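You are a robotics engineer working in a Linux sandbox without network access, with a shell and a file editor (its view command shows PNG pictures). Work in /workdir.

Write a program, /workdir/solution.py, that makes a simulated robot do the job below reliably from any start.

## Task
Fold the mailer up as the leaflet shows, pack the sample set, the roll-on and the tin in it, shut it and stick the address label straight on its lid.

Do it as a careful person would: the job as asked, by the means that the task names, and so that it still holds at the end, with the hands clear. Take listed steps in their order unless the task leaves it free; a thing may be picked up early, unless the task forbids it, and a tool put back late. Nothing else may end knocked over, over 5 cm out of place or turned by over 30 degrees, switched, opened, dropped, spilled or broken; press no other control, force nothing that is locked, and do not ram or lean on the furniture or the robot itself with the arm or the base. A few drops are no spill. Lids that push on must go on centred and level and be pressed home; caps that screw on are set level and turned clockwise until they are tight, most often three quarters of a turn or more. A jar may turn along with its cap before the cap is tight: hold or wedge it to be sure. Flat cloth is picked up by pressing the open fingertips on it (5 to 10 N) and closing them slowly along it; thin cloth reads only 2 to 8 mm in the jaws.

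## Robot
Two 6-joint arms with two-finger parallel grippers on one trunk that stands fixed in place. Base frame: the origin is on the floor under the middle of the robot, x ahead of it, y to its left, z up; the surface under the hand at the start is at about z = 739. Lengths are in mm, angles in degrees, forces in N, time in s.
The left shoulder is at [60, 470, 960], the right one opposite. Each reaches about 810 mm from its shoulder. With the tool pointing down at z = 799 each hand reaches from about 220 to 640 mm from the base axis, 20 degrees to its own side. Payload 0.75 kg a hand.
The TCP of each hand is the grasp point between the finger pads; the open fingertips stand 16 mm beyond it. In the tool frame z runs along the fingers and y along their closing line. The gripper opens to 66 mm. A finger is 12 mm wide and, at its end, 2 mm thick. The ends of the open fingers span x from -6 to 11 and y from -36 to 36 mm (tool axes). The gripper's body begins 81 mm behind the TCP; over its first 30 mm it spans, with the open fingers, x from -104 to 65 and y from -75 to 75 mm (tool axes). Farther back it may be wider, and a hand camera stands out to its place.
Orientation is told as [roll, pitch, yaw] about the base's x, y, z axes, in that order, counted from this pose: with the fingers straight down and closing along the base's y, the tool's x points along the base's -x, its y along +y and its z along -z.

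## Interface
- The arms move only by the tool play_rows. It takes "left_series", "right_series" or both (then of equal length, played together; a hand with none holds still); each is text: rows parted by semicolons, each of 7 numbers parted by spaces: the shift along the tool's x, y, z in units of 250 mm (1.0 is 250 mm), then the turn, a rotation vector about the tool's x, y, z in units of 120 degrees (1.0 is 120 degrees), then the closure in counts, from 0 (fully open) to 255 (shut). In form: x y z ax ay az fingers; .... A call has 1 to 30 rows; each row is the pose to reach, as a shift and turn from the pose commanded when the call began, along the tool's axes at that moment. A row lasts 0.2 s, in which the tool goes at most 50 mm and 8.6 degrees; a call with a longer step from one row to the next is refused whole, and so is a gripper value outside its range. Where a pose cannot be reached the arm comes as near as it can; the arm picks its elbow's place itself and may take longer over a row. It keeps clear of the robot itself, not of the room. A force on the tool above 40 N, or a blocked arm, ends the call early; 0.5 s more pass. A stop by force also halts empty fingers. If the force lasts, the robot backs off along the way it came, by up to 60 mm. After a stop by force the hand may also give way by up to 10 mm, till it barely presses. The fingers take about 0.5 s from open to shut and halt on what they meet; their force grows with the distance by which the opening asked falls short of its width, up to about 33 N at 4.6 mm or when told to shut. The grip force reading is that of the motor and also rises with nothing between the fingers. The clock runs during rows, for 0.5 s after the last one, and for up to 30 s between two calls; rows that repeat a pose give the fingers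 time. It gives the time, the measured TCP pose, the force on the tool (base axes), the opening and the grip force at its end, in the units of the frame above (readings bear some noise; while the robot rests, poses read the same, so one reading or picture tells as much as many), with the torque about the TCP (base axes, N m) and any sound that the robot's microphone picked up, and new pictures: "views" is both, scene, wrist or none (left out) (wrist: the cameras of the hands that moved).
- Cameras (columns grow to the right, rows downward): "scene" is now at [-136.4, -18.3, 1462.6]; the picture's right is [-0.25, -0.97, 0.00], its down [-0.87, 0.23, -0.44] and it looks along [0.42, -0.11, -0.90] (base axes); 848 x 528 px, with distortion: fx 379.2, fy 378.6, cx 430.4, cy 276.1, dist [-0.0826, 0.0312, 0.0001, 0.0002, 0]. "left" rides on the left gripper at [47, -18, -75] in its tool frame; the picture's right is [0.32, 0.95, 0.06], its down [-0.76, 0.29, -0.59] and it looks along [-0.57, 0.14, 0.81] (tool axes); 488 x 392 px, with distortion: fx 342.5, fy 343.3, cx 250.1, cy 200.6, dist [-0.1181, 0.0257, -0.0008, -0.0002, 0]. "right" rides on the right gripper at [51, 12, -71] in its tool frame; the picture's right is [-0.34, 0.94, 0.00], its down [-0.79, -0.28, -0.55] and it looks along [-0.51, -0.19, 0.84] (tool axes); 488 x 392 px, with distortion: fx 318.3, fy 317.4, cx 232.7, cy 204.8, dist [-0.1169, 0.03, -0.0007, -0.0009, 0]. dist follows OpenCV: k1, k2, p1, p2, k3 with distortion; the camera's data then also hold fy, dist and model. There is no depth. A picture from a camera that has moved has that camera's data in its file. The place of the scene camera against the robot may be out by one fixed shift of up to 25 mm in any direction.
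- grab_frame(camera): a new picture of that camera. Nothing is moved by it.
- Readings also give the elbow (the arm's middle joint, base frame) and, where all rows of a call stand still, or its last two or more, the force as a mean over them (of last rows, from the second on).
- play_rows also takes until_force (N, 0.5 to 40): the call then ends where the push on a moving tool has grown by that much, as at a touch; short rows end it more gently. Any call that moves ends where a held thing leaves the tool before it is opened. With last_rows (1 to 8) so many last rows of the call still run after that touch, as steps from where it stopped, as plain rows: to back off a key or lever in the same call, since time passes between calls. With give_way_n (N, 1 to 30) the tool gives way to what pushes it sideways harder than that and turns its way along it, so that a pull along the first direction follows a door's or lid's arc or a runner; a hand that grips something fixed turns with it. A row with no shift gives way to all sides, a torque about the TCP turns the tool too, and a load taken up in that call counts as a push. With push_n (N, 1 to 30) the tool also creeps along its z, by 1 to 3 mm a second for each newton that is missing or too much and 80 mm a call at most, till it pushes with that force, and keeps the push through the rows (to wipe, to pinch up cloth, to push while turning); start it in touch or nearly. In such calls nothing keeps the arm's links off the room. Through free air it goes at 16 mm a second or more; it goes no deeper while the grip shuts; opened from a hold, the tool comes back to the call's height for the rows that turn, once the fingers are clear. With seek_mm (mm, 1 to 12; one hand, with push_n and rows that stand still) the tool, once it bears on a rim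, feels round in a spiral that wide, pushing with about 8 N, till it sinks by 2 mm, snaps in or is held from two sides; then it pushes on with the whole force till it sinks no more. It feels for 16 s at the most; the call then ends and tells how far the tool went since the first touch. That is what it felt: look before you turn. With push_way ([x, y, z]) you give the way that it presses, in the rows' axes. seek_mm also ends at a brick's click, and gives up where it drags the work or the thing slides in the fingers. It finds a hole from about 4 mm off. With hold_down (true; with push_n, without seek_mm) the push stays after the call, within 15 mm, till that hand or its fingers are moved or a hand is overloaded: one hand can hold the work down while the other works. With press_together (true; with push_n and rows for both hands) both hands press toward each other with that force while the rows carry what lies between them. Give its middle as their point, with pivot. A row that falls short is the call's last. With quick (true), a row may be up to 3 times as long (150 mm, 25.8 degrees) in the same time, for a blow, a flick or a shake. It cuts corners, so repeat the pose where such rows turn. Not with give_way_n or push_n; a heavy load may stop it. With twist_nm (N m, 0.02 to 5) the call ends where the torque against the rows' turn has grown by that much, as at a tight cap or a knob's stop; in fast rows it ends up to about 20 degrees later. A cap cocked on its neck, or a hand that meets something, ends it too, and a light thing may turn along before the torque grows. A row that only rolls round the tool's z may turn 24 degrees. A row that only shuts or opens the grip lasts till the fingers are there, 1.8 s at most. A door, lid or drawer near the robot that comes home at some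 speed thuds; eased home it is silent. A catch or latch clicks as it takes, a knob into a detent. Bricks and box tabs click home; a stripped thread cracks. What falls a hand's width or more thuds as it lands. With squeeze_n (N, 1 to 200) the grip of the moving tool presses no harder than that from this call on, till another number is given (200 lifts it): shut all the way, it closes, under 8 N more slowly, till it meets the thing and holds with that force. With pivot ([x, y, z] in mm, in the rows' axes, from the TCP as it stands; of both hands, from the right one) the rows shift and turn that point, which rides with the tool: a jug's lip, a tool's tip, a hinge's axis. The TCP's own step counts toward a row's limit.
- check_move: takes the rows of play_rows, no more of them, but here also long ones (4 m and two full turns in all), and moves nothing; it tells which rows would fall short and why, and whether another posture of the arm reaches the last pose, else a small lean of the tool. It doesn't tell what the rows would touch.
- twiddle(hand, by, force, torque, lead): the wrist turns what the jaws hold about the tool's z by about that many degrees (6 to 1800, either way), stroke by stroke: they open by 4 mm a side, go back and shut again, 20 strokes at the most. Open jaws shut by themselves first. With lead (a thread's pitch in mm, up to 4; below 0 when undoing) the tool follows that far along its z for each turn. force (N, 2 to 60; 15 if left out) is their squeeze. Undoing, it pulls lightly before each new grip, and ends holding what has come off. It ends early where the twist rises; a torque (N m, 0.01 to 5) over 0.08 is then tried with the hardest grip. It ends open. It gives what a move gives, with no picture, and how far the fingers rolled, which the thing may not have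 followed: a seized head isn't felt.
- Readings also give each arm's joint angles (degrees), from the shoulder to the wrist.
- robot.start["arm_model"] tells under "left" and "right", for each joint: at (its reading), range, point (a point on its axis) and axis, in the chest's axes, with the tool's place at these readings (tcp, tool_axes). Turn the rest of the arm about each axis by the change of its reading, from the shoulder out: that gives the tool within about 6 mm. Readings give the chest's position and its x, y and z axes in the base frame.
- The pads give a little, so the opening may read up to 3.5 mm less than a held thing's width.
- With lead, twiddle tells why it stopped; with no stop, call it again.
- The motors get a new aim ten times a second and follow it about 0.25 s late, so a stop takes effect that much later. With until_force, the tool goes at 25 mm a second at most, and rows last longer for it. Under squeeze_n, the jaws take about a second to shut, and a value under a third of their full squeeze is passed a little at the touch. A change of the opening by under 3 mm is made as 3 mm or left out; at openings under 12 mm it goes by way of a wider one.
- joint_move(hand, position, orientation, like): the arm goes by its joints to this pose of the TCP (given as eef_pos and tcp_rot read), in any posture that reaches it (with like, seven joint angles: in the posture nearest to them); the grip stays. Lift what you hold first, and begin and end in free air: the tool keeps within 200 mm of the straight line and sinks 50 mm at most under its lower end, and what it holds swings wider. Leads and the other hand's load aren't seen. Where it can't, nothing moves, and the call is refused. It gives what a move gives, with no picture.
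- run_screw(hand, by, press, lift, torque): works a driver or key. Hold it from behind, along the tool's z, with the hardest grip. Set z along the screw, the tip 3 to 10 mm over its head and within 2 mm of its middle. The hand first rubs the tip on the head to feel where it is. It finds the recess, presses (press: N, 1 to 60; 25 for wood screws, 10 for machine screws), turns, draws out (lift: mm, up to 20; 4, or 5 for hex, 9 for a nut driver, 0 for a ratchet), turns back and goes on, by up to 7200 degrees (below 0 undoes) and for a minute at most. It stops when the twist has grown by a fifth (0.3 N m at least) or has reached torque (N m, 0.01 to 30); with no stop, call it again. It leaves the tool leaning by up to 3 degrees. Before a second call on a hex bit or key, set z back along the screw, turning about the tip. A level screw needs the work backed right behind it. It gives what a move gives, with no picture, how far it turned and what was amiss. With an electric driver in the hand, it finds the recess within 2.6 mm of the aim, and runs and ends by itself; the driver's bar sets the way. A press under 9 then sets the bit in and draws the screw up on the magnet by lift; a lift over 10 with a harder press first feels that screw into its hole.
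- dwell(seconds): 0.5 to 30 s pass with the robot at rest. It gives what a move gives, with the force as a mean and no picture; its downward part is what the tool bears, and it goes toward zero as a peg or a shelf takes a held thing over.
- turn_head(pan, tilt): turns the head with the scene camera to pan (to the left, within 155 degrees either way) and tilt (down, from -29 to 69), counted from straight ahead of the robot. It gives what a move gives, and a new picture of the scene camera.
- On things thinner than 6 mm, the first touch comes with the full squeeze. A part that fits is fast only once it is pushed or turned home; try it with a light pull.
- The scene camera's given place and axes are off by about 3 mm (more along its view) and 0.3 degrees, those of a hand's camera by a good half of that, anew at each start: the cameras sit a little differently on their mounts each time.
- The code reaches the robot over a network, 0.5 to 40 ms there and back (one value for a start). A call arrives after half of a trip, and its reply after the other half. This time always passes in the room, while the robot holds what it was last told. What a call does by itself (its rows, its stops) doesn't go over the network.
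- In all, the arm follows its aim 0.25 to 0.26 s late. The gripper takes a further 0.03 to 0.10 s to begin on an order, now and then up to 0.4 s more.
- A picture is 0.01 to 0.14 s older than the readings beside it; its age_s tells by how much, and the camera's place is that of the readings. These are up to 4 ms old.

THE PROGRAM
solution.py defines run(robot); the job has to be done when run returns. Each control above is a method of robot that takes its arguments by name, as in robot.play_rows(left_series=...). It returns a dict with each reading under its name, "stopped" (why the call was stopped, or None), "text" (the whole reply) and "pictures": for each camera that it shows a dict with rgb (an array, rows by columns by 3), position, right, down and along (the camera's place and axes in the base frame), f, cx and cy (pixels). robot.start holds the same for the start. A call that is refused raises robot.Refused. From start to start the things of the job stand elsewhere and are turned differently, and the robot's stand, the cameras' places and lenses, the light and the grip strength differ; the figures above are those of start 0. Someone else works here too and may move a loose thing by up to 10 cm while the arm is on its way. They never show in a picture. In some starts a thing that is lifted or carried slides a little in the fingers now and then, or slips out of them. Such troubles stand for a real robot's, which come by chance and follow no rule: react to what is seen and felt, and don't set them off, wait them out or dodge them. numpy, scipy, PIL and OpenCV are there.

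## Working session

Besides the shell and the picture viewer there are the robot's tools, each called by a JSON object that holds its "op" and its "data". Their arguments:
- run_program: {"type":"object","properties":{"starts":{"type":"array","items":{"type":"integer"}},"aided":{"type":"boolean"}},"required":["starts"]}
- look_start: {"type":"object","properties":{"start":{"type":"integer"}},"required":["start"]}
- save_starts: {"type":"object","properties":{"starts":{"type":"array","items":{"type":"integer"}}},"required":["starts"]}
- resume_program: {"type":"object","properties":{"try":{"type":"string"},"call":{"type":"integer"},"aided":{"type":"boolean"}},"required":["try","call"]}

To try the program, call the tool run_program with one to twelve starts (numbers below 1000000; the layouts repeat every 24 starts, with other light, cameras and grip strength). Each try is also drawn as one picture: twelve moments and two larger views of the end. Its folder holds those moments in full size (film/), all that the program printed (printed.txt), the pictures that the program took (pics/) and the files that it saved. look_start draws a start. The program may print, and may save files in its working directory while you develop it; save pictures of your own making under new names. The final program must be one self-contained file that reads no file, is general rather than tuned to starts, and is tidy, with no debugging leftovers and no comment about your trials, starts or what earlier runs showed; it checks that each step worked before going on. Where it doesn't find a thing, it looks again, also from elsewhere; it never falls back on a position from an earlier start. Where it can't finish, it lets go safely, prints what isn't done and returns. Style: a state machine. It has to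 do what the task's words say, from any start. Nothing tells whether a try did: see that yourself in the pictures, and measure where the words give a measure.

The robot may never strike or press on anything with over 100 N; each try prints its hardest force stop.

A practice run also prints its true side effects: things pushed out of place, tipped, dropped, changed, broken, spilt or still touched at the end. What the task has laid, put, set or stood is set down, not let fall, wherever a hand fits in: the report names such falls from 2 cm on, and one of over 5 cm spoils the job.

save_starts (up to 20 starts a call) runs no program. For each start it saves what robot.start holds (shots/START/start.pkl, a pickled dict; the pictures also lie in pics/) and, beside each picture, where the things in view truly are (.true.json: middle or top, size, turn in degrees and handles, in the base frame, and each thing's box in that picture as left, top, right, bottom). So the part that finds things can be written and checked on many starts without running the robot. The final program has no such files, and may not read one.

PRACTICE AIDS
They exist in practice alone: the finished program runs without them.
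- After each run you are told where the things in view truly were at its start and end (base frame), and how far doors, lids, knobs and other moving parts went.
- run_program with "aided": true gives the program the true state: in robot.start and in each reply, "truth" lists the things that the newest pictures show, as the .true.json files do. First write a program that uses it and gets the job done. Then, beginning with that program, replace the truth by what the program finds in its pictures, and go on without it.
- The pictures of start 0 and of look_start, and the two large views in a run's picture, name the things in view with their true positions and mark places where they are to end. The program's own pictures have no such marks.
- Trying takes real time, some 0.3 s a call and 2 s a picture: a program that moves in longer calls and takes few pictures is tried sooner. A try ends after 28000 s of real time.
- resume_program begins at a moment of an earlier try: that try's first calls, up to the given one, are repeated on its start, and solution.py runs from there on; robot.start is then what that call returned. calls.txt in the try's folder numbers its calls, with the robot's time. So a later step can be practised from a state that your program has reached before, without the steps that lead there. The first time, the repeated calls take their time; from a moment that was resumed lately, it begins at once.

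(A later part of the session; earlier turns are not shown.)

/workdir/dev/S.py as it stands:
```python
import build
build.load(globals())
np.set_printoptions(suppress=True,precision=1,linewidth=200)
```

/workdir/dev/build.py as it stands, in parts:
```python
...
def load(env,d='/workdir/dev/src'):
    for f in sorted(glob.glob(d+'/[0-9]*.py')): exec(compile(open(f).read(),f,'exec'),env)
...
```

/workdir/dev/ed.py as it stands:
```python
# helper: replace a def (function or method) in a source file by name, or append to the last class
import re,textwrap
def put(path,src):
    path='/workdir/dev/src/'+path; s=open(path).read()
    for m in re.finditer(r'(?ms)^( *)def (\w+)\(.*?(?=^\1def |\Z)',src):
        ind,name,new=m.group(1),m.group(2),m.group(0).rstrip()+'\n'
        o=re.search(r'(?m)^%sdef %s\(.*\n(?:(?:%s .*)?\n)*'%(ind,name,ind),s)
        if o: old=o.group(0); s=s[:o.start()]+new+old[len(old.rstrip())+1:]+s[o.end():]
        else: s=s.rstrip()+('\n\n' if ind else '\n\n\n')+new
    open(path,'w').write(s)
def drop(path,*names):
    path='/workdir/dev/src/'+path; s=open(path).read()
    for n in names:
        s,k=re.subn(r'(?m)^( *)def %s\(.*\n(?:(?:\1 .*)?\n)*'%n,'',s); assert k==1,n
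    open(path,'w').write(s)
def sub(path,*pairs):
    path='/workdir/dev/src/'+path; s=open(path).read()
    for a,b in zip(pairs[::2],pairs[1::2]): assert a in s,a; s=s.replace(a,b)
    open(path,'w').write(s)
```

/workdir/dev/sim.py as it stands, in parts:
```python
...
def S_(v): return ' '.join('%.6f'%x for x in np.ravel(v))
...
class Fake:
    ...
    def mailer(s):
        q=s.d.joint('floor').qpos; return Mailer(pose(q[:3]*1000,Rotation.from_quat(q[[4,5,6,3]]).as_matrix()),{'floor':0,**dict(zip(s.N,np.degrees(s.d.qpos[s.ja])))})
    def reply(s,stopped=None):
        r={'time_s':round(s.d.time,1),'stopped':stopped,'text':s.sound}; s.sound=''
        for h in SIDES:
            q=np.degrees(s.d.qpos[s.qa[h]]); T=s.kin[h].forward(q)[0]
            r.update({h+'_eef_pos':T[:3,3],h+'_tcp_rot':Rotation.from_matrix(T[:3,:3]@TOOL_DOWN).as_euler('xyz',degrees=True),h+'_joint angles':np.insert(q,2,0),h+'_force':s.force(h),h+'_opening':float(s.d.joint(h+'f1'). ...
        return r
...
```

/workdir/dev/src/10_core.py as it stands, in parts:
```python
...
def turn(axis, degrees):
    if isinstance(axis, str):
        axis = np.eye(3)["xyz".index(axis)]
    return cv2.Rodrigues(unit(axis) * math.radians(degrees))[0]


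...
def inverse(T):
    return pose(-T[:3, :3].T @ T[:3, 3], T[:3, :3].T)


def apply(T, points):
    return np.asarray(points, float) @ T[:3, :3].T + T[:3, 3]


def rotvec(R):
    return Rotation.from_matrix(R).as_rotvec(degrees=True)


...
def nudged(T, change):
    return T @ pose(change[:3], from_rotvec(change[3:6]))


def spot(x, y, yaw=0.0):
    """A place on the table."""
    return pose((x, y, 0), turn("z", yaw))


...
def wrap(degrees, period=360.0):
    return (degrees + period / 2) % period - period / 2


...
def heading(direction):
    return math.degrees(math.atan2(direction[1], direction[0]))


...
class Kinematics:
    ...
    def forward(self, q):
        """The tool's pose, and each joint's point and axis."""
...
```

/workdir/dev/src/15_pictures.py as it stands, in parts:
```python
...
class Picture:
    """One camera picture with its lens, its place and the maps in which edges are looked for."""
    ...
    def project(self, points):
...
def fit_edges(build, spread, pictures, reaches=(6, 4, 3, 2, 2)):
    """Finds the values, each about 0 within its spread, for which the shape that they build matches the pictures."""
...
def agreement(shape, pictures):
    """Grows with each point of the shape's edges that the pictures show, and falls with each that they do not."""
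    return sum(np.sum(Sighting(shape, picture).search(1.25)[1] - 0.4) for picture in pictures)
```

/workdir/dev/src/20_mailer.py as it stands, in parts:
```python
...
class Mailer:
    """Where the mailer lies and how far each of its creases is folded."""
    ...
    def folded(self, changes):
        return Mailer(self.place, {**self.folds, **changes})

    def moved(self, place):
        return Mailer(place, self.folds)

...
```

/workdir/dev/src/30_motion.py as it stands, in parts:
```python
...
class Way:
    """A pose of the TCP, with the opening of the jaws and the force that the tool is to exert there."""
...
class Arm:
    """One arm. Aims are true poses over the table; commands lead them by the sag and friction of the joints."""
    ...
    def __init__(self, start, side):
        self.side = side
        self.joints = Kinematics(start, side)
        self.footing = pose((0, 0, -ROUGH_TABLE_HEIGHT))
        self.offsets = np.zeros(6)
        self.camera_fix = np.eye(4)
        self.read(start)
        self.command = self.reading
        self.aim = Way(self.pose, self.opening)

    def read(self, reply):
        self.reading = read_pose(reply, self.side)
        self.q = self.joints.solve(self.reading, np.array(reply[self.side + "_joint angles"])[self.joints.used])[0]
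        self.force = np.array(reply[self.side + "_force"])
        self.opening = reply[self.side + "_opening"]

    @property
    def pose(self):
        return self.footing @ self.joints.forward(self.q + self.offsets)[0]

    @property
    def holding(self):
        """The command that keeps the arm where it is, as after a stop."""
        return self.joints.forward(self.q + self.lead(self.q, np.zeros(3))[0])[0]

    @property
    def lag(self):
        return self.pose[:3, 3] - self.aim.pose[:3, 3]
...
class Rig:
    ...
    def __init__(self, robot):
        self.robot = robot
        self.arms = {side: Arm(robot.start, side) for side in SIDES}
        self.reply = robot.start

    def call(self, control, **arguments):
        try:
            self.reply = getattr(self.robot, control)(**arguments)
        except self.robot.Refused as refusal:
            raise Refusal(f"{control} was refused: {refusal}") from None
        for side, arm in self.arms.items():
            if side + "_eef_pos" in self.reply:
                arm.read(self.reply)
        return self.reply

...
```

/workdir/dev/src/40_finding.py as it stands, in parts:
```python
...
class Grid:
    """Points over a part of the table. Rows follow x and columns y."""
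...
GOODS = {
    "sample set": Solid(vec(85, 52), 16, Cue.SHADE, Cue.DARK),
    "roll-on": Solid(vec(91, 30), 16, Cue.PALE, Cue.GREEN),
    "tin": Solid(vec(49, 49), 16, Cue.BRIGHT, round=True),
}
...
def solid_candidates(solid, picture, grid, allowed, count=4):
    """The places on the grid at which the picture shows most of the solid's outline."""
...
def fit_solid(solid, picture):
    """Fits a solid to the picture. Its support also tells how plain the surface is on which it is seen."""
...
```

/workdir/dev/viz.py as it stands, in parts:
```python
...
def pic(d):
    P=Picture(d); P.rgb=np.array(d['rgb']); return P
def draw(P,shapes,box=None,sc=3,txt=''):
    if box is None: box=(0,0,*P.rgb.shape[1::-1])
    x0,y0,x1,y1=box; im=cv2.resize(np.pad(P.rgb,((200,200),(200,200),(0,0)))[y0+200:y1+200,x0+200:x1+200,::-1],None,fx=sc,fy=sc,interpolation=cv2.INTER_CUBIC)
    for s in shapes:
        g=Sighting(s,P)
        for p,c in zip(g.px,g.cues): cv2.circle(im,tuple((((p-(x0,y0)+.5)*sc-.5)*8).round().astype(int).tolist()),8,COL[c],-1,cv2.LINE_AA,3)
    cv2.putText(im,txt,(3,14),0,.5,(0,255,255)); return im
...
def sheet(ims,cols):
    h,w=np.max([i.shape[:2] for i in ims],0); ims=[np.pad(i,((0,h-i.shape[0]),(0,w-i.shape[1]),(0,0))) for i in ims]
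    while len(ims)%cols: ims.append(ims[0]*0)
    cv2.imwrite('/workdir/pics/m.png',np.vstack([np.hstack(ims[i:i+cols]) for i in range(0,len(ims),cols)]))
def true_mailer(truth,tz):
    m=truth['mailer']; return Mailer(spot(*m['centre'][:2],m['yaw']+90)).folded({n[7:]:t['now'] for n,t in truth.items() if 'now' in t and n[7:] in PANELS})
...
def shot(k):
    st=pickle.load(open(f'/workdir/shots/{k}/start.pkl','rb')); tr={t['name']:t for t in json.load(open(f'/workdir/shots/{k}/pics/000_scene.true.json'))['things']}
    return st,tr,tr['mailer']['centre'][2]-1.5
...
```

```bash
cd /workdir/dev
grep -n "^FING" sim.py; sed -n 92,116p sim.py | cut -c1-220
python3 - <<'E'
from ed import *
sub('30_motion.py','        self.camera_fix = np.eye(4)\n        self.read(start)\n','        self.read(start)\n        self.camera = inverse(self.reading) @ Picture(start["pictures"][side]).T\n')
sub('30_motion.py','''    @property
    def pose(self):
        return self.footing @ self.joints.forward(self.q + self.offsets)[0]
''','''    def pose_at(self, q):
        return self.footing @ self.joints.forward(q + self.offsets)[0]

    @property
    def pose(self):
        return self.pose_at(self.q)
''','''        self.reply = robot.start

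''','''        self.reply = robot.start
        self.clicks = 0

''','''        for side, arm in self.arms.items():
            if side + "_eef_pos"''','''        self.clicks += str(self.reply.get("heard")).count("click")
        for side, arm in self.arms.items():
            if side + "_eef_pos"''')
put('40_finding.py','''
def find_line(picture, middle, direction, length, offsets):
    """The clearest straight edge on the table near this direction, as a frame whose x runs along it, and its clarity."""
    lines = []
    for yaw in np.arange(direction - 10, direction + 10, 0.25):
        frame = spot(*middle, yaw)
        points = apply(frame, Grid((-length / 2, offsets[0]), (length / 2, offsets[1]), 2).points())
        px = picture.project(points)
        response = picture.response(Cue.BRIGHT, px, picture.project(points + 3 * frame[:3, 1]) - px)
        response = np.clip(response, -0.3, 0.3) * (picture.at(picture.blocked | picture.card, px) == 0)
        clarity = np.mean([np.abs(part.mean(0)) for part in np.array_split(response, 8)], 0)
        lines.append((frame @ spot(0, offsets[0] + 2 * clarity.argmax()), clarity.max()))
    return max(lines, key=lambda line: line[1])

def fit_mailer(mailer, pictures, loose=(), reaches=(6, 4, 3, 2, 2)):
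    """Fits the mailer's place and folds to the pictures; the loose folds are the least well known."""
    def build(change):
        folds = {name: mailer.folds[name] + more for name, more in zip(PANELS, change[3:])}
        return Mailer(mailer.place @ spot(*change[:3]), folds)

    return fit_edges(build, [8, 8, 4] + [6 if name in loose else 2 for name in PANELS], pictures, reaches)

def sweep_fold(mailer, pictures, name):
    """The mailer with this fold at the angle that the pictures bear out best."""
    now = mailer.folds[name]
    tried = [mailer.folded({name: angle}) for angle in (now, *np.arange(-24 if "ear" in name else 0, 135, 3))]
    return max(tried, key=lambda shape: agreement(shape, pictures) - 0.06 * abs(shape.folds[name] - now))

def fit_camera(picture, blank, spread, reaches):
    """Puts the picture's camera where the blank shows it to be. A seventh value of the spread lets the blank turn."""
    given = picture.T
    fit = fit_edges(lambda change: blank.moved(given @ inverse(nudged(given, change)) @ blank.place @ spot(0, 0, sum(change[6:]))),
                    spread, [picture], reaches)
    picture.T = nudged(given, fit.values)
    return fit

def calibrate(arm, sights):
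    """Sets the arm's joint offsets, footing and camera mount from where its camera was seen to be. Gives the misfit."""
    offsets, footing, camera, middle = arm.offsets, arm.footing, arm.camera, spot(350, 0)
    spread = np.r_[[2.0] * 6, 15, 15, 15, 0.15, 0.15, 0.3, 1.5, 1.5, 2, 0.2, 0.2, 0.2]
    floor = np.diag([0.3, 0.3, 0.3, 0.1, 0.1, 0.1]) ** 2
    weights = [np.linalg.cholesky(np.linalg.inv(2 * np.linalg.inv(information + 1e-4 * np.eye(6)) + floor)).T for _, _, information in sights]

    def misfits(change):
        arm.offsets = offsets + change[:6]
        arm.footing = nudged(middle, change[6:]) @ inverse(middle) @ footing
        arm.camera = nudged(camera, change[12:])
        errors = [inverse(seen) @ arm.pose_at(q) @ arm.camera for q, seen, _ in sights]
        return np.concatenate([W @ np.r_[error[:3, 3], rotvec(error[:3, :3])] for W, error in zip(weights, errors)] + [change / spread])

    remaining = misfits(least_squares(misfits, np.zeros(len(spread)), loss="soft_l1", f_scale=2, x_scale=spread).x)
    arm.aim = Way(arm.pose, arm.aim.opening)
    return np.median(np.abs(remaining))
''')
E
cat > t16.py <<'E'
from viz import *
for k in (0,7,9):
    st,tr,tz=shot(k); B,SC,R=pickle.load(open('cal1.pkl','rb'))[k]; TM=true_mailer(tr,tz); W=TM.place@inverse(B)
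    fs=sorted(glob.glob(f'../runs/052_start{k}/k_*.pkl')); D=[pickle.load(open(f,'rb')) for f in fs]; P=pic(D[0]['pic']); P.T=W@SC
    for a in (((450,0),0,400,(150,500)),((0,-40),-90,300,(560,720))):
        T,c=find_line(P,*a); print(k,T[:2,3],round(heading(T[:3,0]),1),'%.2f'%c)
    arm=Arm(st,'left'); print('misfit',calibrate(arm,[(r['q'],W@r['C'],r['info']) for r in R if r['h']=='left' and r['sup']>.4]))
    i=max(i for i,d in enumerate(D[:-1]) if d['cam']=='scene'); ims=globals().get('ims',[])
    for d in D[i+1:-1]:
        Q=pic(d['pic']); Q.T=arm.pose_at(d['arms']['left']['q'])@arm.camera; tcp=arm.pose_at(d['arms']['left']['q'])[:2,3]
        n=min(GOODS,key=lambda n:np.linalg.norm(tcp-tr[n]['centre'][:2])); g=Grid(tcp-30,tcp+30,2); s=GOODS[n]
        F=max([fit_solid(c,Q) for c in solid_candidates(s,Q,g,np.ones(g.xy.shape[:2]),2)],key=lambda f:f.support); S_=F.shape
        print('  ',n,'%.2f'%F.support,S_.place[:2,3]-tr[n]['centre'][:2],round(wrap(heading(S_.place[:3,0])-tr[n]['yaw'],180),1),S_.size-tr[n]['size'][:2]); ims.append(draw(Q,[S_],None,.9))
sheet(ims,4)
E
python3 t16.py
```

```text
7:FING=[(x,y,16) for x in (-6,6) for y in (0,2)]+[(-14,0,-12),(13,0,-12)]+[(-29,y,-50) for y in (5,21)]+[(24,y,-48) for y in (5,25)]+[(x,y,-75) for x in (-20,15) for y in (6,25)]
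    def reply(s,stopped=None):
        r={'time_s':round(s.d.time,1),'stopped':stopped,'text':s.sound}; s.sound=''
        for h in SIDES:
            q=np.degrees(s.d.qpos[s.qa[h]]); T=s.kin[h].forward(q)[0]
            r.update({h+'_eef_pos':T[:3,3],h+'_tcp_rot':Rotation.from_matrix(T[:3,:3]@TOOL_DOWN).as_euler('xyz',degrees=True),h+'_joint angles':np.insert(q,2,0),h+'_force':s.force(h),h+'_opening':float(s.d.joint(h+'f1').
        return r
    def play_rows(s,squeeze_n=None,**kw):
        rows={h:np.array([r.split() for r in kw[h+'_series'].split(';')],float) for h in SIDES if h+'_series' in kw}; c0=dict(s.cmd)
        for h in rows:
            if squeeze_n: k=8*(h=='right')+6; s.m.actuator_forcerange[k:k+2,0]=-min(33,squeeze_n)
        for i in range(len(next(iter(rows.values())))):
            g={}; T=.2
            for h,r in rows.items():
                c=c0[h]@pose(r[i,:3]*250,from_rotvec(r[i,3:6]*120)); dd,da=gap(c,s.cmd[h]); assert dd<50.1 and da<8.61,(dd,da); s.cmd[h]=c
                g[h]=s.kin[h].solve(c,s.qc[h])[0]; op=66*(1-r[i,6]/255); T=max(T,abs(g[h]-s.qc[h]).max()/90,abs(op-s.op[h])/110*(dd<.1)); s.op[h]=op
            s.run(g,T)
            if any(np.linalg.norm(s.force(h))>48 for h in rows):
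                for h in rows: s.qc[h]=np.degrees(s.d.qpos[s.qa[h]]); s.cmd[h]=s.kin[h].forward(s.qc[h])[0]
                return s.reply('force')
        s.run({},.5); return s.reply()
    def joint_move(s,hand,position,orientation,like):
        c=pose(position,Rotation.from_euler('xyz',orientation,degrees=True).as_matrix()@TOOL_DOWN); q=s.kin[hand].solve(c,np.delete(like,2))[0]; s.cmd[hand]=c
        s.run({hand:q},max(.4,abs(q-s.qc[hand]).max()/60)); s.run({},.5); return s.reply()
    def dwell(s,seconds): s.run({},seconds); return s.reply()
    def turn_head(s,**k): return s.reply()
0 [450. 366.] 0.0 0.29
0 [634.  -45.5] -90.5 0.30
misfit 1.0311192264431068
   sample set 0.29 [ -0.4 -17.4] 23.1 [ 0.2 -0.8]
   roll-on 0.61 [-10.4   9.8] -0.2 [ 3.9 -0.5]
   tin 0.97 [ 0.1 -0.5] -45.0 [-2.2  1. ]
7 [468.1 217.3] -4.8 0.30
7 [ 653.8 -114.5] -96.5 0.30
misfit 0.41843825690616904
   sample set 0.74 [-3.2 15.3] -0.3 [ 0.2 -0.5]
   tin 0.97 [-1.3  0.2] 89.0 [-1.2  3. ]
9 [470.8 297.3] -4.0 0.29
9 [639.3 -98.7] -95.2 0.30
misfit 0.3297945720695276
   roll-on 0.71 [ 3.8 -3.4] 0.4 [-12.2  -0.4]
   tin 0.93 [-0.4  0.3] 71.0 [-1.  3.]
```

View /workdir/pics/m.png

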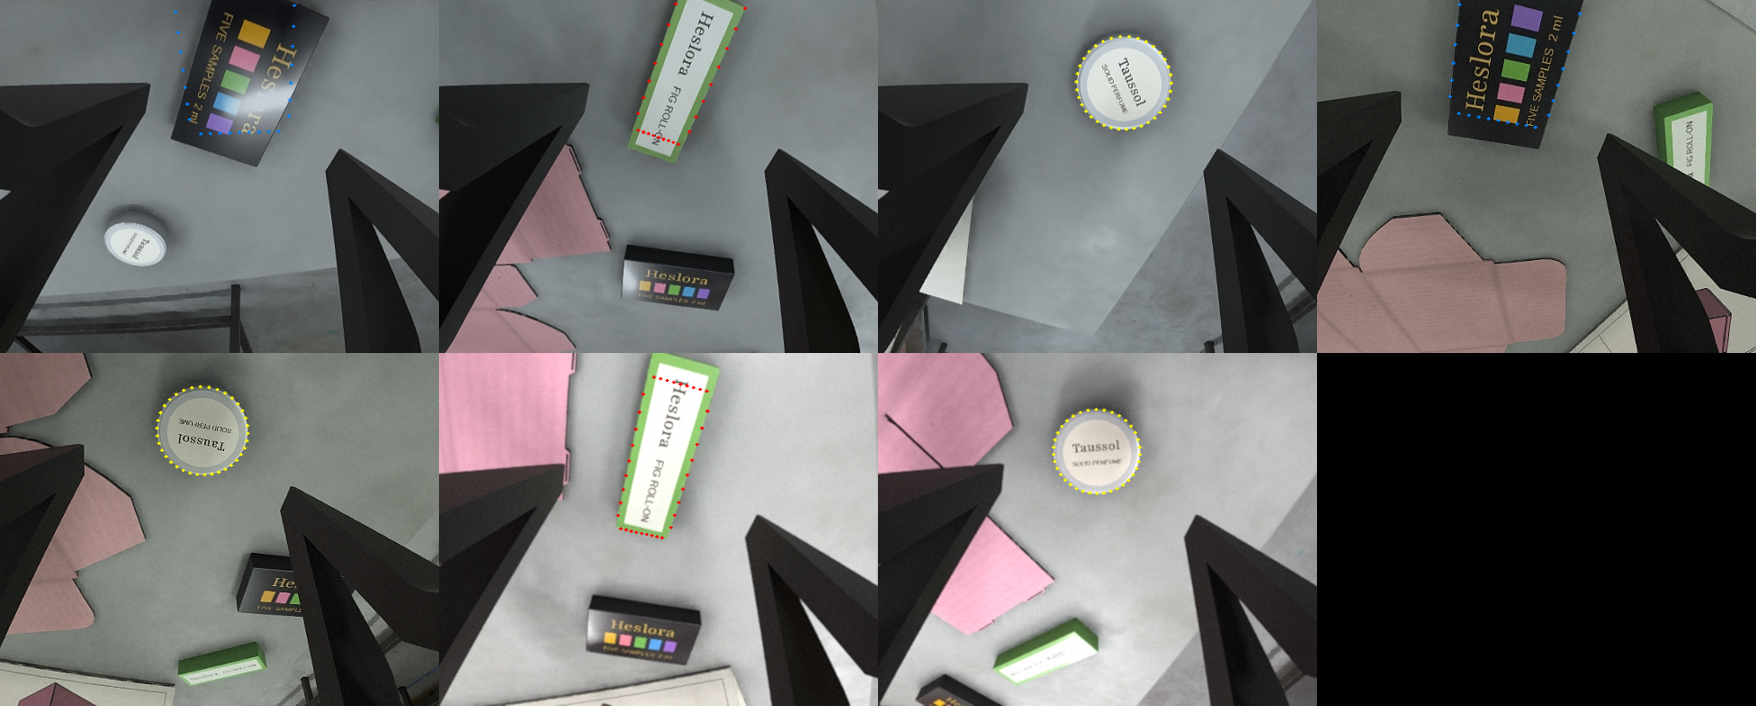

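```bash
cd /workdir; ls dev dev/src; wc -l dev/src/*.py
```

```text
dev:
S.py
__pycache__
blank.py
build.py
cal0.pkl
cal1.pkl
clr.py
core.py
crop.py
d1.py
d2.py
d3.py
des.py
ed.py
exp.py
harness.py
l0.py
l1.py
lab.py
last
loader.py
mont.py
o1
o2
old_hands3.py
p2.sh
pre1.py
q1.py
q2.py
q3.py
q4.py
sim.py
src
t1.py
t10.py
t11.py
t12.py
t13.py
t14.py
t15.py
t16.py
t2.py
t3.py
t4.py
t5.py
t6.py
t7.py
t8.py
t9.py
top.py
viz.py

dev/src:
10_core.py
15_pictures.py
20_mailer.py
30_motion.py
40_finding.py
60_hands.py
  141 dev/src/10_core.py
  137 dev/src/15_pictures.py
  155 dev/src/20_mailer.py
  244 dev/src/30_motion.py
  183 dev/src/40_finding.py
  352 dev/src/60_hands.py
 1212 total
```

```bash
cd /workdir/dev; cat src/10_core.py src/15_pictures.py src/20_mailer.py
```

```text
import math
import re
from dataclasses import dataclass, field, replace
from enum import IntEnum
from functools import cached_property

import cv2
import numpy as np
from scipy.ndimage import map_coordinates
from scipy.optimize import least_squares
from scipy.spatial.transform import Rotation

SIDES = {"left": 1, "right": -1}
TOOL_DOWN = np.diag([-1.0, 1.0, -1.0])
OTHER = {"left": "right", "right": "left"}
FULL_OPENING = 66.0
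FINGERTIP = 16.0
ROUGH_TABLE_HEIGHT = 739.0


# ---------------------------------------------------------------- geometry

def vec(*values):
    return np.array(values, float)


def unit(v):
    v = np.asarray(v, float)
    return v / np.linalg.norm(v)


def turn(axis, degrees):
    if isinstance(axis, str):
        axis = np.eye(3)["xyz".index(axis)]
    return cv2.Rodrigues(unit(axis) * math.radians(degrees))[0]


def pose(position=(0, 0, 0), axes=None):
    T = np.eye(4)
    T[:3, 3] = position
    if axes is not None:
        T[:3, :3] = axes
    return T


def inverse(T):
    return pose(-T[:3, :3].T @ T[:3, 3], T[:3, :3].T)


def apply(T, points):
    return np.asarray(points, float) @ T[:3, :3].T + T[:3, 3]


def rotvec(R):
    return Rotation.from_matrix(R).as_rotvec(degrees=True)


def from_rotvec(v):
    return cv2.Rodrigues(np.radians(v))[0]


def nudged(T, change):
    return T @ pose(change[:3], from_rotvec(change[3:6]))


def spot(x, y, yaw=0.0):
    """A place on the table."""
    return pose((x, y, 0), turn("z", yaw))


def blend(A, B, t):
    swing = rotvec(A[:3, :3].T @ B[:3, :3])
    return pose(A[:3, 3] * (1 - t) + B[:3, 3] * t, A[:3, :3] @ from_rotvec(swing * t))


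def gap(A, B):
    """Distance (mm) and angle (degrees) between two poses."""
    return np.linalg.norm(A[:3, 3] - B[:3, 3]), np.linalg.norm(rotvec(A[:3, :3].T @ B[:3, :3]))


def wrap(degrees, period=360.0):
    return (degrees + period / 2) % period - period / 2


def sin(degrees):
    return math.sin(math.radians(degrees))


def cos(degrees):
    return math.cos(math.radians(degrees))


def heading(direction):
    return math.degrees(math.atan2(direction[1], direction[0]))


def steps(first, last, step):
    return np.linspace(first, last, max(2, math.ceil(abs(last - first) / step) + 1))


def read_pose(reply, side):
    axes = Rotation.from_euler("xyz", reply[side + "_tcp_rot"], degrees=True).as_matrix()
    return pose(reply[side + "_eef_pos"], axes @ TOOL_DOWN)


class Kinematics:
    """One arm's joints, from the model that the robot gives."""

    def __init__(self, start, side):
        model = start["arm_model"][side]
        chest = pose(start["chest position"], Rotation.from_matrix(np.array(start["chest axes"]).T).as_matrix())
        self.used = [i for i, (lo, hi) in enumerate(model["range"]) if hi > lo]
        self.at = np.array(model["at"])[self.used]
        self.range = np.array(model["range"])[self.used]
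        self.points = apply(chest, np.array(model["point"])[self.used])
        self.axes = np.array([unit(chest[:3, :3] @ model["axis"][i]) for i in self.used])
        self.tool = chest @ pose(model["tcp"], Rotation.from_matrix(np.array(model["tool_axes"]).T).as_matrix())

    def forward(self, q):
        """The tool's pose, and each joint's point and axis."""
        M = np.eye(4)
        points, axes = [], []
        for point, axis, angle in zip(self.points, self.axes, np.radians(q - self.at)):
            points.append(apply(M, point))
            axes.append(M[:3, :3] @ axis)
            R = cv2.Rodrigues(axis * angle)[0]
            M = M @ pose(point - R @ point, R)
        return M @ self.tool, np.array(points), np.array(axes)

    def solve(self, T, q):
        """Joint angles near q for a tool pose, and by how much they miss it."""
        q = np.array(q, float)
        for _ in range(60):
            now, points, axes = self.forward(q)
            miss = np.r_[T[:3, 3] - now[:3, 3], 200 * cv2.Rodrigues(T[:3, :3] @ now[:3, :3].T)[0].ravel()]
            if np.linalg.norm(miss) < 0.05:
                break
            J = np.vstack([np.cross(axes, now[:3, 3] - points).T, 200 * axes.T])
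            step = np.degrees(np.linalg.solve(J.T @ J + 30 * np.eye(len(q)), J.T @ miss))
            q = np.clip(q + step * min(1, 20 / np.abs(step).max()), *self.range.T)
        return q, np.linalg.norm(miss)
# ---------------------------------------------------------------- pictures

class Picture:
    """One camera picture with its lens, its place and the maps in which edges are looked for."""

    def __init__(self, data):
        self.K = np.array([[data["f"], 0, data["cx"]], [0, data.get("fy", data["f"]), data["cy"]], [0, 0, 1.0]])
        self.dist = np.array(data.get("dist", np.zeros(5)), float)
        axes = np.column_stack([data["right"], data["down"], data["along"]])
        self.T = pose(data["position"], Rotation.from_matrix(axes).as_matrix())
        red, green, blue = cv2.split(cv2.GaussianBlur(np.float32(data["rgb"]), (0, 0), 0.7) + 8)
        red, blue = (layer / np.median((layer / green)[np.abs(np.log(red / green)) < 0.18]) for layer in (red, blue))
        level = cv2.GaussianBlur((red + green + blue) / 3, (0, 0), 3)
        self.light = (red + green + blue) / 3
        self.level = level + 10
        self.pink = red - green
        self.green = np.maximum(green - (red + blue) / 2, 0)
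        self.pale = self.green + self.light / 2
        self.card = (self.pink > 0.13 * self.light) & (self.pink > 13)
        dim = (self.light < 0.52 * np.percentile(self.light, 80)) & ~self.card
        self.dark = cv2.morphologyEx(np.uint8(dim), cv2.MORPH_OPEN, np.ones((4, 4)))
        spread = cv2.morphologyEx(cv2.merge([red, green, blue]), cv2.MORPH_GRADIENT, np.ones((3, 3))).max(2)
        self.busy = spread > 0.14 * self.level
        self.blocked = cv2.dilate(self.dark, np.ones((5, 5)))

    @property
    def eye(self):
        return self.T[:3, 3]

    def project(self, points):
        p = apply(inverse(self.T), points)
        z = np.maximum(p[..., 2], 1.0)
        x, y = p[..., 0] / z, p[..., 1] / z
        k1, k2, p1, p2, _ = self.dist
        r2 = np.minimum(x * x + y * y, 3.0)
        g = 1 + k1 * r2 + k2 * r2 * r2
        xd = x * g + 2 * p1 * x * y + p2 * (r2 + 2 * x * x)
        yd = y * g + p1 * (r2 + 2 * y * y) + 2 * p2 * x * y
        return np.stack([self.K[0, 0] * xd + self.K[0, 2], self.K[1, 1] * yd + self.K[1, 2]], -1)

    def holds(self, px, margin=1):
        h, w = self.light.shape
        return (px[..., 0] >= margin) & (px[..., 0] <= w - 1 - margin) & (px[..., 1] >= margin) & (px[..., 1] <= h - 1 - margin)

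    def at(self, layer, px):
        return map_coordinates(layer, [px[..., 1], px[..., 0]], np.float32, order=1, mode="nearest")

    def response(self, cue, px, outward):
        """How well the picture shows an edge of this kind at these pixels; a clear one gives 1 or more."""
        def step(layer):
            return self.at(layer, px - outward) - self.at(layer, px + outward)

        def groove(layer):
            near_bank, near, far, far_bank = (self.at(layer, px + shift * outward) for shift in (-2.5, -0.4, 0.4, 2.5))
            return np.minimum(near_bank, far_bank) - (near + far) / 2

        measures = {
            Cue.CARD: lambda: step(self.pink) / 0.10,
            Cue.CUT: lambda: groove(self.pink) / 0.06,
            Cue.SHADE: lambda: np.abs(step(self.light)) / 0.14,
            Cue.CREASE: lambda: groove(self.light) / 0.04,
            Cue.GREEN: lambda: step(self.green) / 0.10,
            Cue.PALE: lambda: step(self.pale) / 0.10,
            Cue.BRIGHT: lambda: step(self.light) / 0.14,
            Cue.DARK: lambda: -step(self.light) / 0.30,
        }
        return measures[cue]() / self.at(self.level, px) * self.holds(px, 3)


class Cue(IntEnum):
    """How an edge shows: card against the room, cut card against card, a change of shade, a groove, a coloured rim."""

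    HIDDEN, CARD, CUT, SHADE, CREASE, GREEN, PALE, BRIGHT, DARK = range(9)


class Sighting:
    """The points of a shape's edges that one picture should show."""

    def __init__(self, shape, picture):
        self.picture = picture
        points, along, outward = shape.edges()
        offsets, cues = shape.seen_in(picture)
        px = picture.project(points + offsets)
        self.shown = (cues != Cue.HIDDEN) & picture.holds(px, 3)
        self.offsets, self.cues, self.px = offsets[self.shown], cues[self.shown], px[self.shown]
        points = (points + offsets)[self.shown]
        normals = (picture.project(points + along[self.shown]) - self.px)[:, ::-1] * (1, -1)
        sense = np.sum((picture.project(points + outward[self.shown]) - self.px) * normals, 1, keepdims=True)
        length = np.linalg.norm(normals, axis=1, keepdims=True) + 1e-9
        self.normals = np.where(sense < 0, -normals, normals) / length
        self.widths = np.where(np.isin(self.cues, (Cue.CREASE, Cue.CUT))[:, None], np.maximum(1, 1.4 * np.abs(sense) / length), 1)

    def search(self, reach):
        """How far across each edge (pixels) the picture shows it, and how clearly."""
        shifts = np.arange(-reach, reach + 0.1, 0.25)
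        responses = np.zeros((len(self.px), len(shifts)))
        for cue in set(self.cues):
            these = self.cues == cue
            normals = self.normals[these, None]
            responses[these] = self.picture.response(cue, self.px[these, None] + normals * shifts[:, None], normals * self.widths[these, None])
        best = responses.argmax(1)
        return shifts[best], np.clip(responses.max(1), 0, 1) * np.where((best == 0) | (best == len(shifts) - 1), 0.3, 1)

    def shifts(self, shape):
        """How far across each edge (pixels) a changed shape has it."""
        return np.sum((self.picture.project(shape.edges()[0][self.shown] + self.offsets) - self.px) * self.normals, 1)


@dataclass
class Fit:
    shape: object
    values: np.ndarray
    information: np.ndarray
    support: float


def fit_edges(build, spread, pictures, reaches=(6, 4, 3, 2, 2)):
    """Finds the values, each about 0 within its spread, for which the shape that they build matches the pictures."""
    spread = np.asarray(spread, float)
    values = np.zeros(len(spread))
    for reach in reaches:
        sightings = [Sighting(build(values), picture) for picture in pictures]
        found, clear = np.hstack([sighting.search(reach) for sighting in sightings])
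        varied = [build(values + 0.1 * step) for step in np.eye(len(spread))]
        slopes = np.column_stack([np.concatenate([sighting.shifts(shape) for sighting in sightings]) / 0.1 for shape in varied])
        change = np.zeros(len(spread))
        for _ in range(6):
            weights = 0.5 * clear ** 2 / (1 + ((found - slopes @ change) / (reach / 4)) ** 2)
            information = slopes.T @ (slopes * weights[:, None])
            change = np.linalg.solve(information + np.diag(spread ** -2), slopes.T @ (weights * found) - values / spread ** 2)
        values = values + change
    return Fit(build(values), values, information, float(np.sum(clear * (np.abs(found - slopes @ change) < 1.2)) / (len(found) + 1)))


def agreement(shape, pictures):
    """Grows with each point of the shape's edges that the pictures show, and falls with each that they do not."""
    return sum(np.sum(Sighting(shape, picture).search(1.25)[1] - 0.4) for picture in pictures)
# ---------------------------------------------------------------- the mailer's shape
# The mailer's own frame has its origin on the table under the middle of the floor,
# x toward the lid, y to the left and z up. Outlines are those of the flat blank.

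CARD = 3.0
THUMB_NOTCH = 13.0


@dataclass
class Panel:
    parent: str
    hinge: np.ndarray
    outward: np.ndarray
    outline: np.ndarray

    @property
    def length(self):
        return np.ptp(self.outline @ self.outward[:2])

    @property
    def width(self):
        return np.ptp(self.outline @ self.outward[1::-1])

    def point(self, along, radius):
        """The point of the blank at this place along the crease and this far from it."""
        return np.where(self.outward[:2] == 0, along, (self.hinge + radius * self.outward)[:2])

    def swing(self, degrees):
        R = turn(np.cross(self.outward, (0, 0, 1)), degrees)
        return pose(self.hinge - R @ self.hinge, R)


def make_panels():
    def panel(parent, hinge, outward, outline, mirror=(1, 1)):
        outline = np.array(outline, float) * mirror
        if cv2.contourArea(outline.astype(np.float32), True) < 0:
            outline = outline[::-1]
        return Panel(parent, vec(*vec(*hinge) * mirror, CARD / 2), vec(*vec(*outward) * mirror, 0), outline)

    def across(half):
        return half + [(x, -y) for x, y in half[::-1]]

    def along(half):
        return half + [(-x, y) for x, y in half[::-1]]

    panels = {
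        "floor": panel("", (0, 0), (1, 0), across([(-58.8, 98.3), (58.8, 98.3)])),
        "front wall": panel("floor", (-58.8, 0), (-1, 0), across([(-58.8, 95), (-129.8, 95)])),
        "back wall": panel("floor", (58.8, 0), (1, 0), across([(58.8, 95), (129.8, 95)])),
        "lid": panel("back wall", (129.8, 0), (1, 0), across([(129.8, 87), (244.3, 87)])),
        "tuck flap": panel("lid", (244.3, 0), (1, 0), across([(244.3, 82.4), (290, 82.4), (302.5, 75), (308.8, 61)])),
    }
    ear = [(61.5, 95), (61.5, 150), (112, 150), (127, 123), (127.5, 95)]
    wing = [(242, 87), (216, 149), (181, 149), (166, 139.5), (153, 128.3), (142.7, 116.3), (134.5, 101), (131, 87)]
    for side, s in SIDES.items():
        for name, parent, start, half in (("outer wall", "floor", 98.3, [(60.3, 98.3), (60.3, 169.2)]),
                                          ("wall top", side + " outer wall", 169.2, [(56.5, 169.2), (56.5, 176)]),
                                          ("inner wall", side + " wall top", 176, [(56, 176), (54, 246)])):
            panels[f"{side} {name}"] = panel(parent, (0, start), (0, 1), along(half), (1, s))
        panels[side + " front ear"] = panel("front wall", (61.5, 95), (0, 1), ear, (-1, s))
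        panels[side + " back ear"] = panel("back wall", (61.5, 95), (0, 1), ear, (1, s))
        panels[side + " lid wing"] = panel("lid", (198, 87), (0, 1), wing, (1, s))
    return panels


PANELS = make_panels()


def outline_marks(outline, spacing):
    """Points along a counter-clockwise outline, with the directions along it and out of it."""
    marks = []
    for a, b in zip(outline, np.roll(outline, -1, 0)):
        count = max(1, round(np.linalg.norm(b - a) / spacing))
        x, y = unit(b - a)
        marks += [((*(a + (b - a) * (i + 0.5) / count), 0), (x, y, 0), (y, -x, 0)) for i in range(count)]
    return np.array(marks).transpose(1, 0, 2)


def make_marks():
    """The marks on all panels' edges: where they are, whose they are, and which crease (if any) they lie on."""
    marks, owners, creases = [], [], []
    for i, (name, panel) in enumerate(PANELS.items()):
        own = outline_marks(panel.outline, 6)
        own = own[:, (own[0, :, 0] > -129) | (np.abs(own[0, :, 1]) > THUMB_NOTCH)]
        own[0, :, 2] = CARD / 2
        crease = np.full(own.shape[1], -1)
        for k, (other, joined) in enumerate(PANELS.items()):
            if joined.parent and name in (other, joined.parent):
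                crease[np.abs((own[0] - joined.hinge) @ joined.outward) < 0.1] = k
        marks.append(own)
        owners.append(np.full(len(crease), i))
        creases.append(crease)
    return np.concatenate(marks, 1), np.concatenate(owners), np.concatenate(creases)


MARKS, MARK_OWNERS, MARK_CREASES = make_marks()


@dataclass
class Mailer:
    """Where the mailer lies and how far each of its creases is folded."""

    place: np.ndarray
    folds: dict = field(default_factory=lambda: dict.fromkeys(PANELS, 0.0))

    def folded(self, changes):
        return Mailer(self.place, {**self.folds, **changes})

    def moved(self, place):
        return Mailer(place, self.folds)

    def frame(self, name):
        """Takes points of the flat blank to where this panel now has them."""
        panel = PANELS[name]
        return self.frame(panel.parent) @ panel.swing(self.folds[name]) if panel.parent else self.place

    @cached_property
    def frames(self):
        return np.array([self.frame(name) for name in PANELS])

    def edges(self):
        frames = self.frames[MARK_OWNERS]
        points, along, outward = np.einsum("nij,knj->kni", frames[:, :3, :3], MARKS)
        return points + frames[:, :3, 3], along, outward

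    def corners(self):
        return [apply(frame, np.insert(panel.outline, 2, CARD / 2, 1)) for frame, panel in zip(self.frames, PANELS.values())]

    def first_hit(self, eye, points):
        """How far beyond each point (mm) the sight line through it first meets card."""
        nearest = np.full(len(points), np.inf)
        for frame, panel in zip(self.frames, PANELS.values()):
            start, rays = apply(inverse(frame), eye), (points - eye) @ frame[:3, :3]
            share = (CARD / 2 - start[2]) / np.where(rays[:, 2] == 0, 1e-9, rays[:, 2])
            normals = (np.roll(panel.outline, -1, 0) - panel.outline)[:, ::-1] * (1, -1)
            inside = np.all((start + share[:, None] * rays)[:, :2] @ normals.T <= np.sum(panel.outline * normals, 1), 1)
            nearest = np.where(inside & (share > 0), np.minimum(nearest, share), nearest)
        return (nearest - 1) * np.linalg.norm(points - eye, axis=1)

    def seen_in(self, picture):
        """For each mark, the offset to the face of the card that is seen, and how its edge shows."""
        points, along, outward = self.edges()
        normals = self.frames[MARK_OWNERS, :3, 2]
        sight = picture.eye - points
        pixel = np.linalg.norm(sight, axis=1) / picture.K[0, 0]
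        across = np.cross(sight, along)
        across *= (np.sign(np.sum(across * outward, 1)) / np.linalg.norm(across, axis=1))[:, None]
        cut, facing = MARK_CREASES < 0, np.sum(sight * outward, 1) > 0.4 * np.linalg.norm(sight, axis=1)
        flat = np.array(list(self.folds.values()))[MARK_CREASES] < 25
        cues = np.where(cut, np.where(facing, Cue.CUT, Cue.SHADE), np.where(flat, Cue.CREASE, Cue.SHADE))
        cues[np.isinf(self.first_hit(picture.eye, points + across * (2 + 1.5 * pixel[:, None])))] = Cue.CARD
        cues[self.first_hit(picture.eye, points - 1.5 * outward) < -4] = Cue.HIDDEN
        cues[picture.at(picture.blocked, picture.project(points)) > 0.5] = Cue.HIDDEN
        face = np.sign(np.sum(normals * np.where((~cut & (cues == Cue.CARD))[:, None], across, sight), 1))
        return normals * (CARD / 2 * face * (cues != Cue.CUT))[:, None], cues
```

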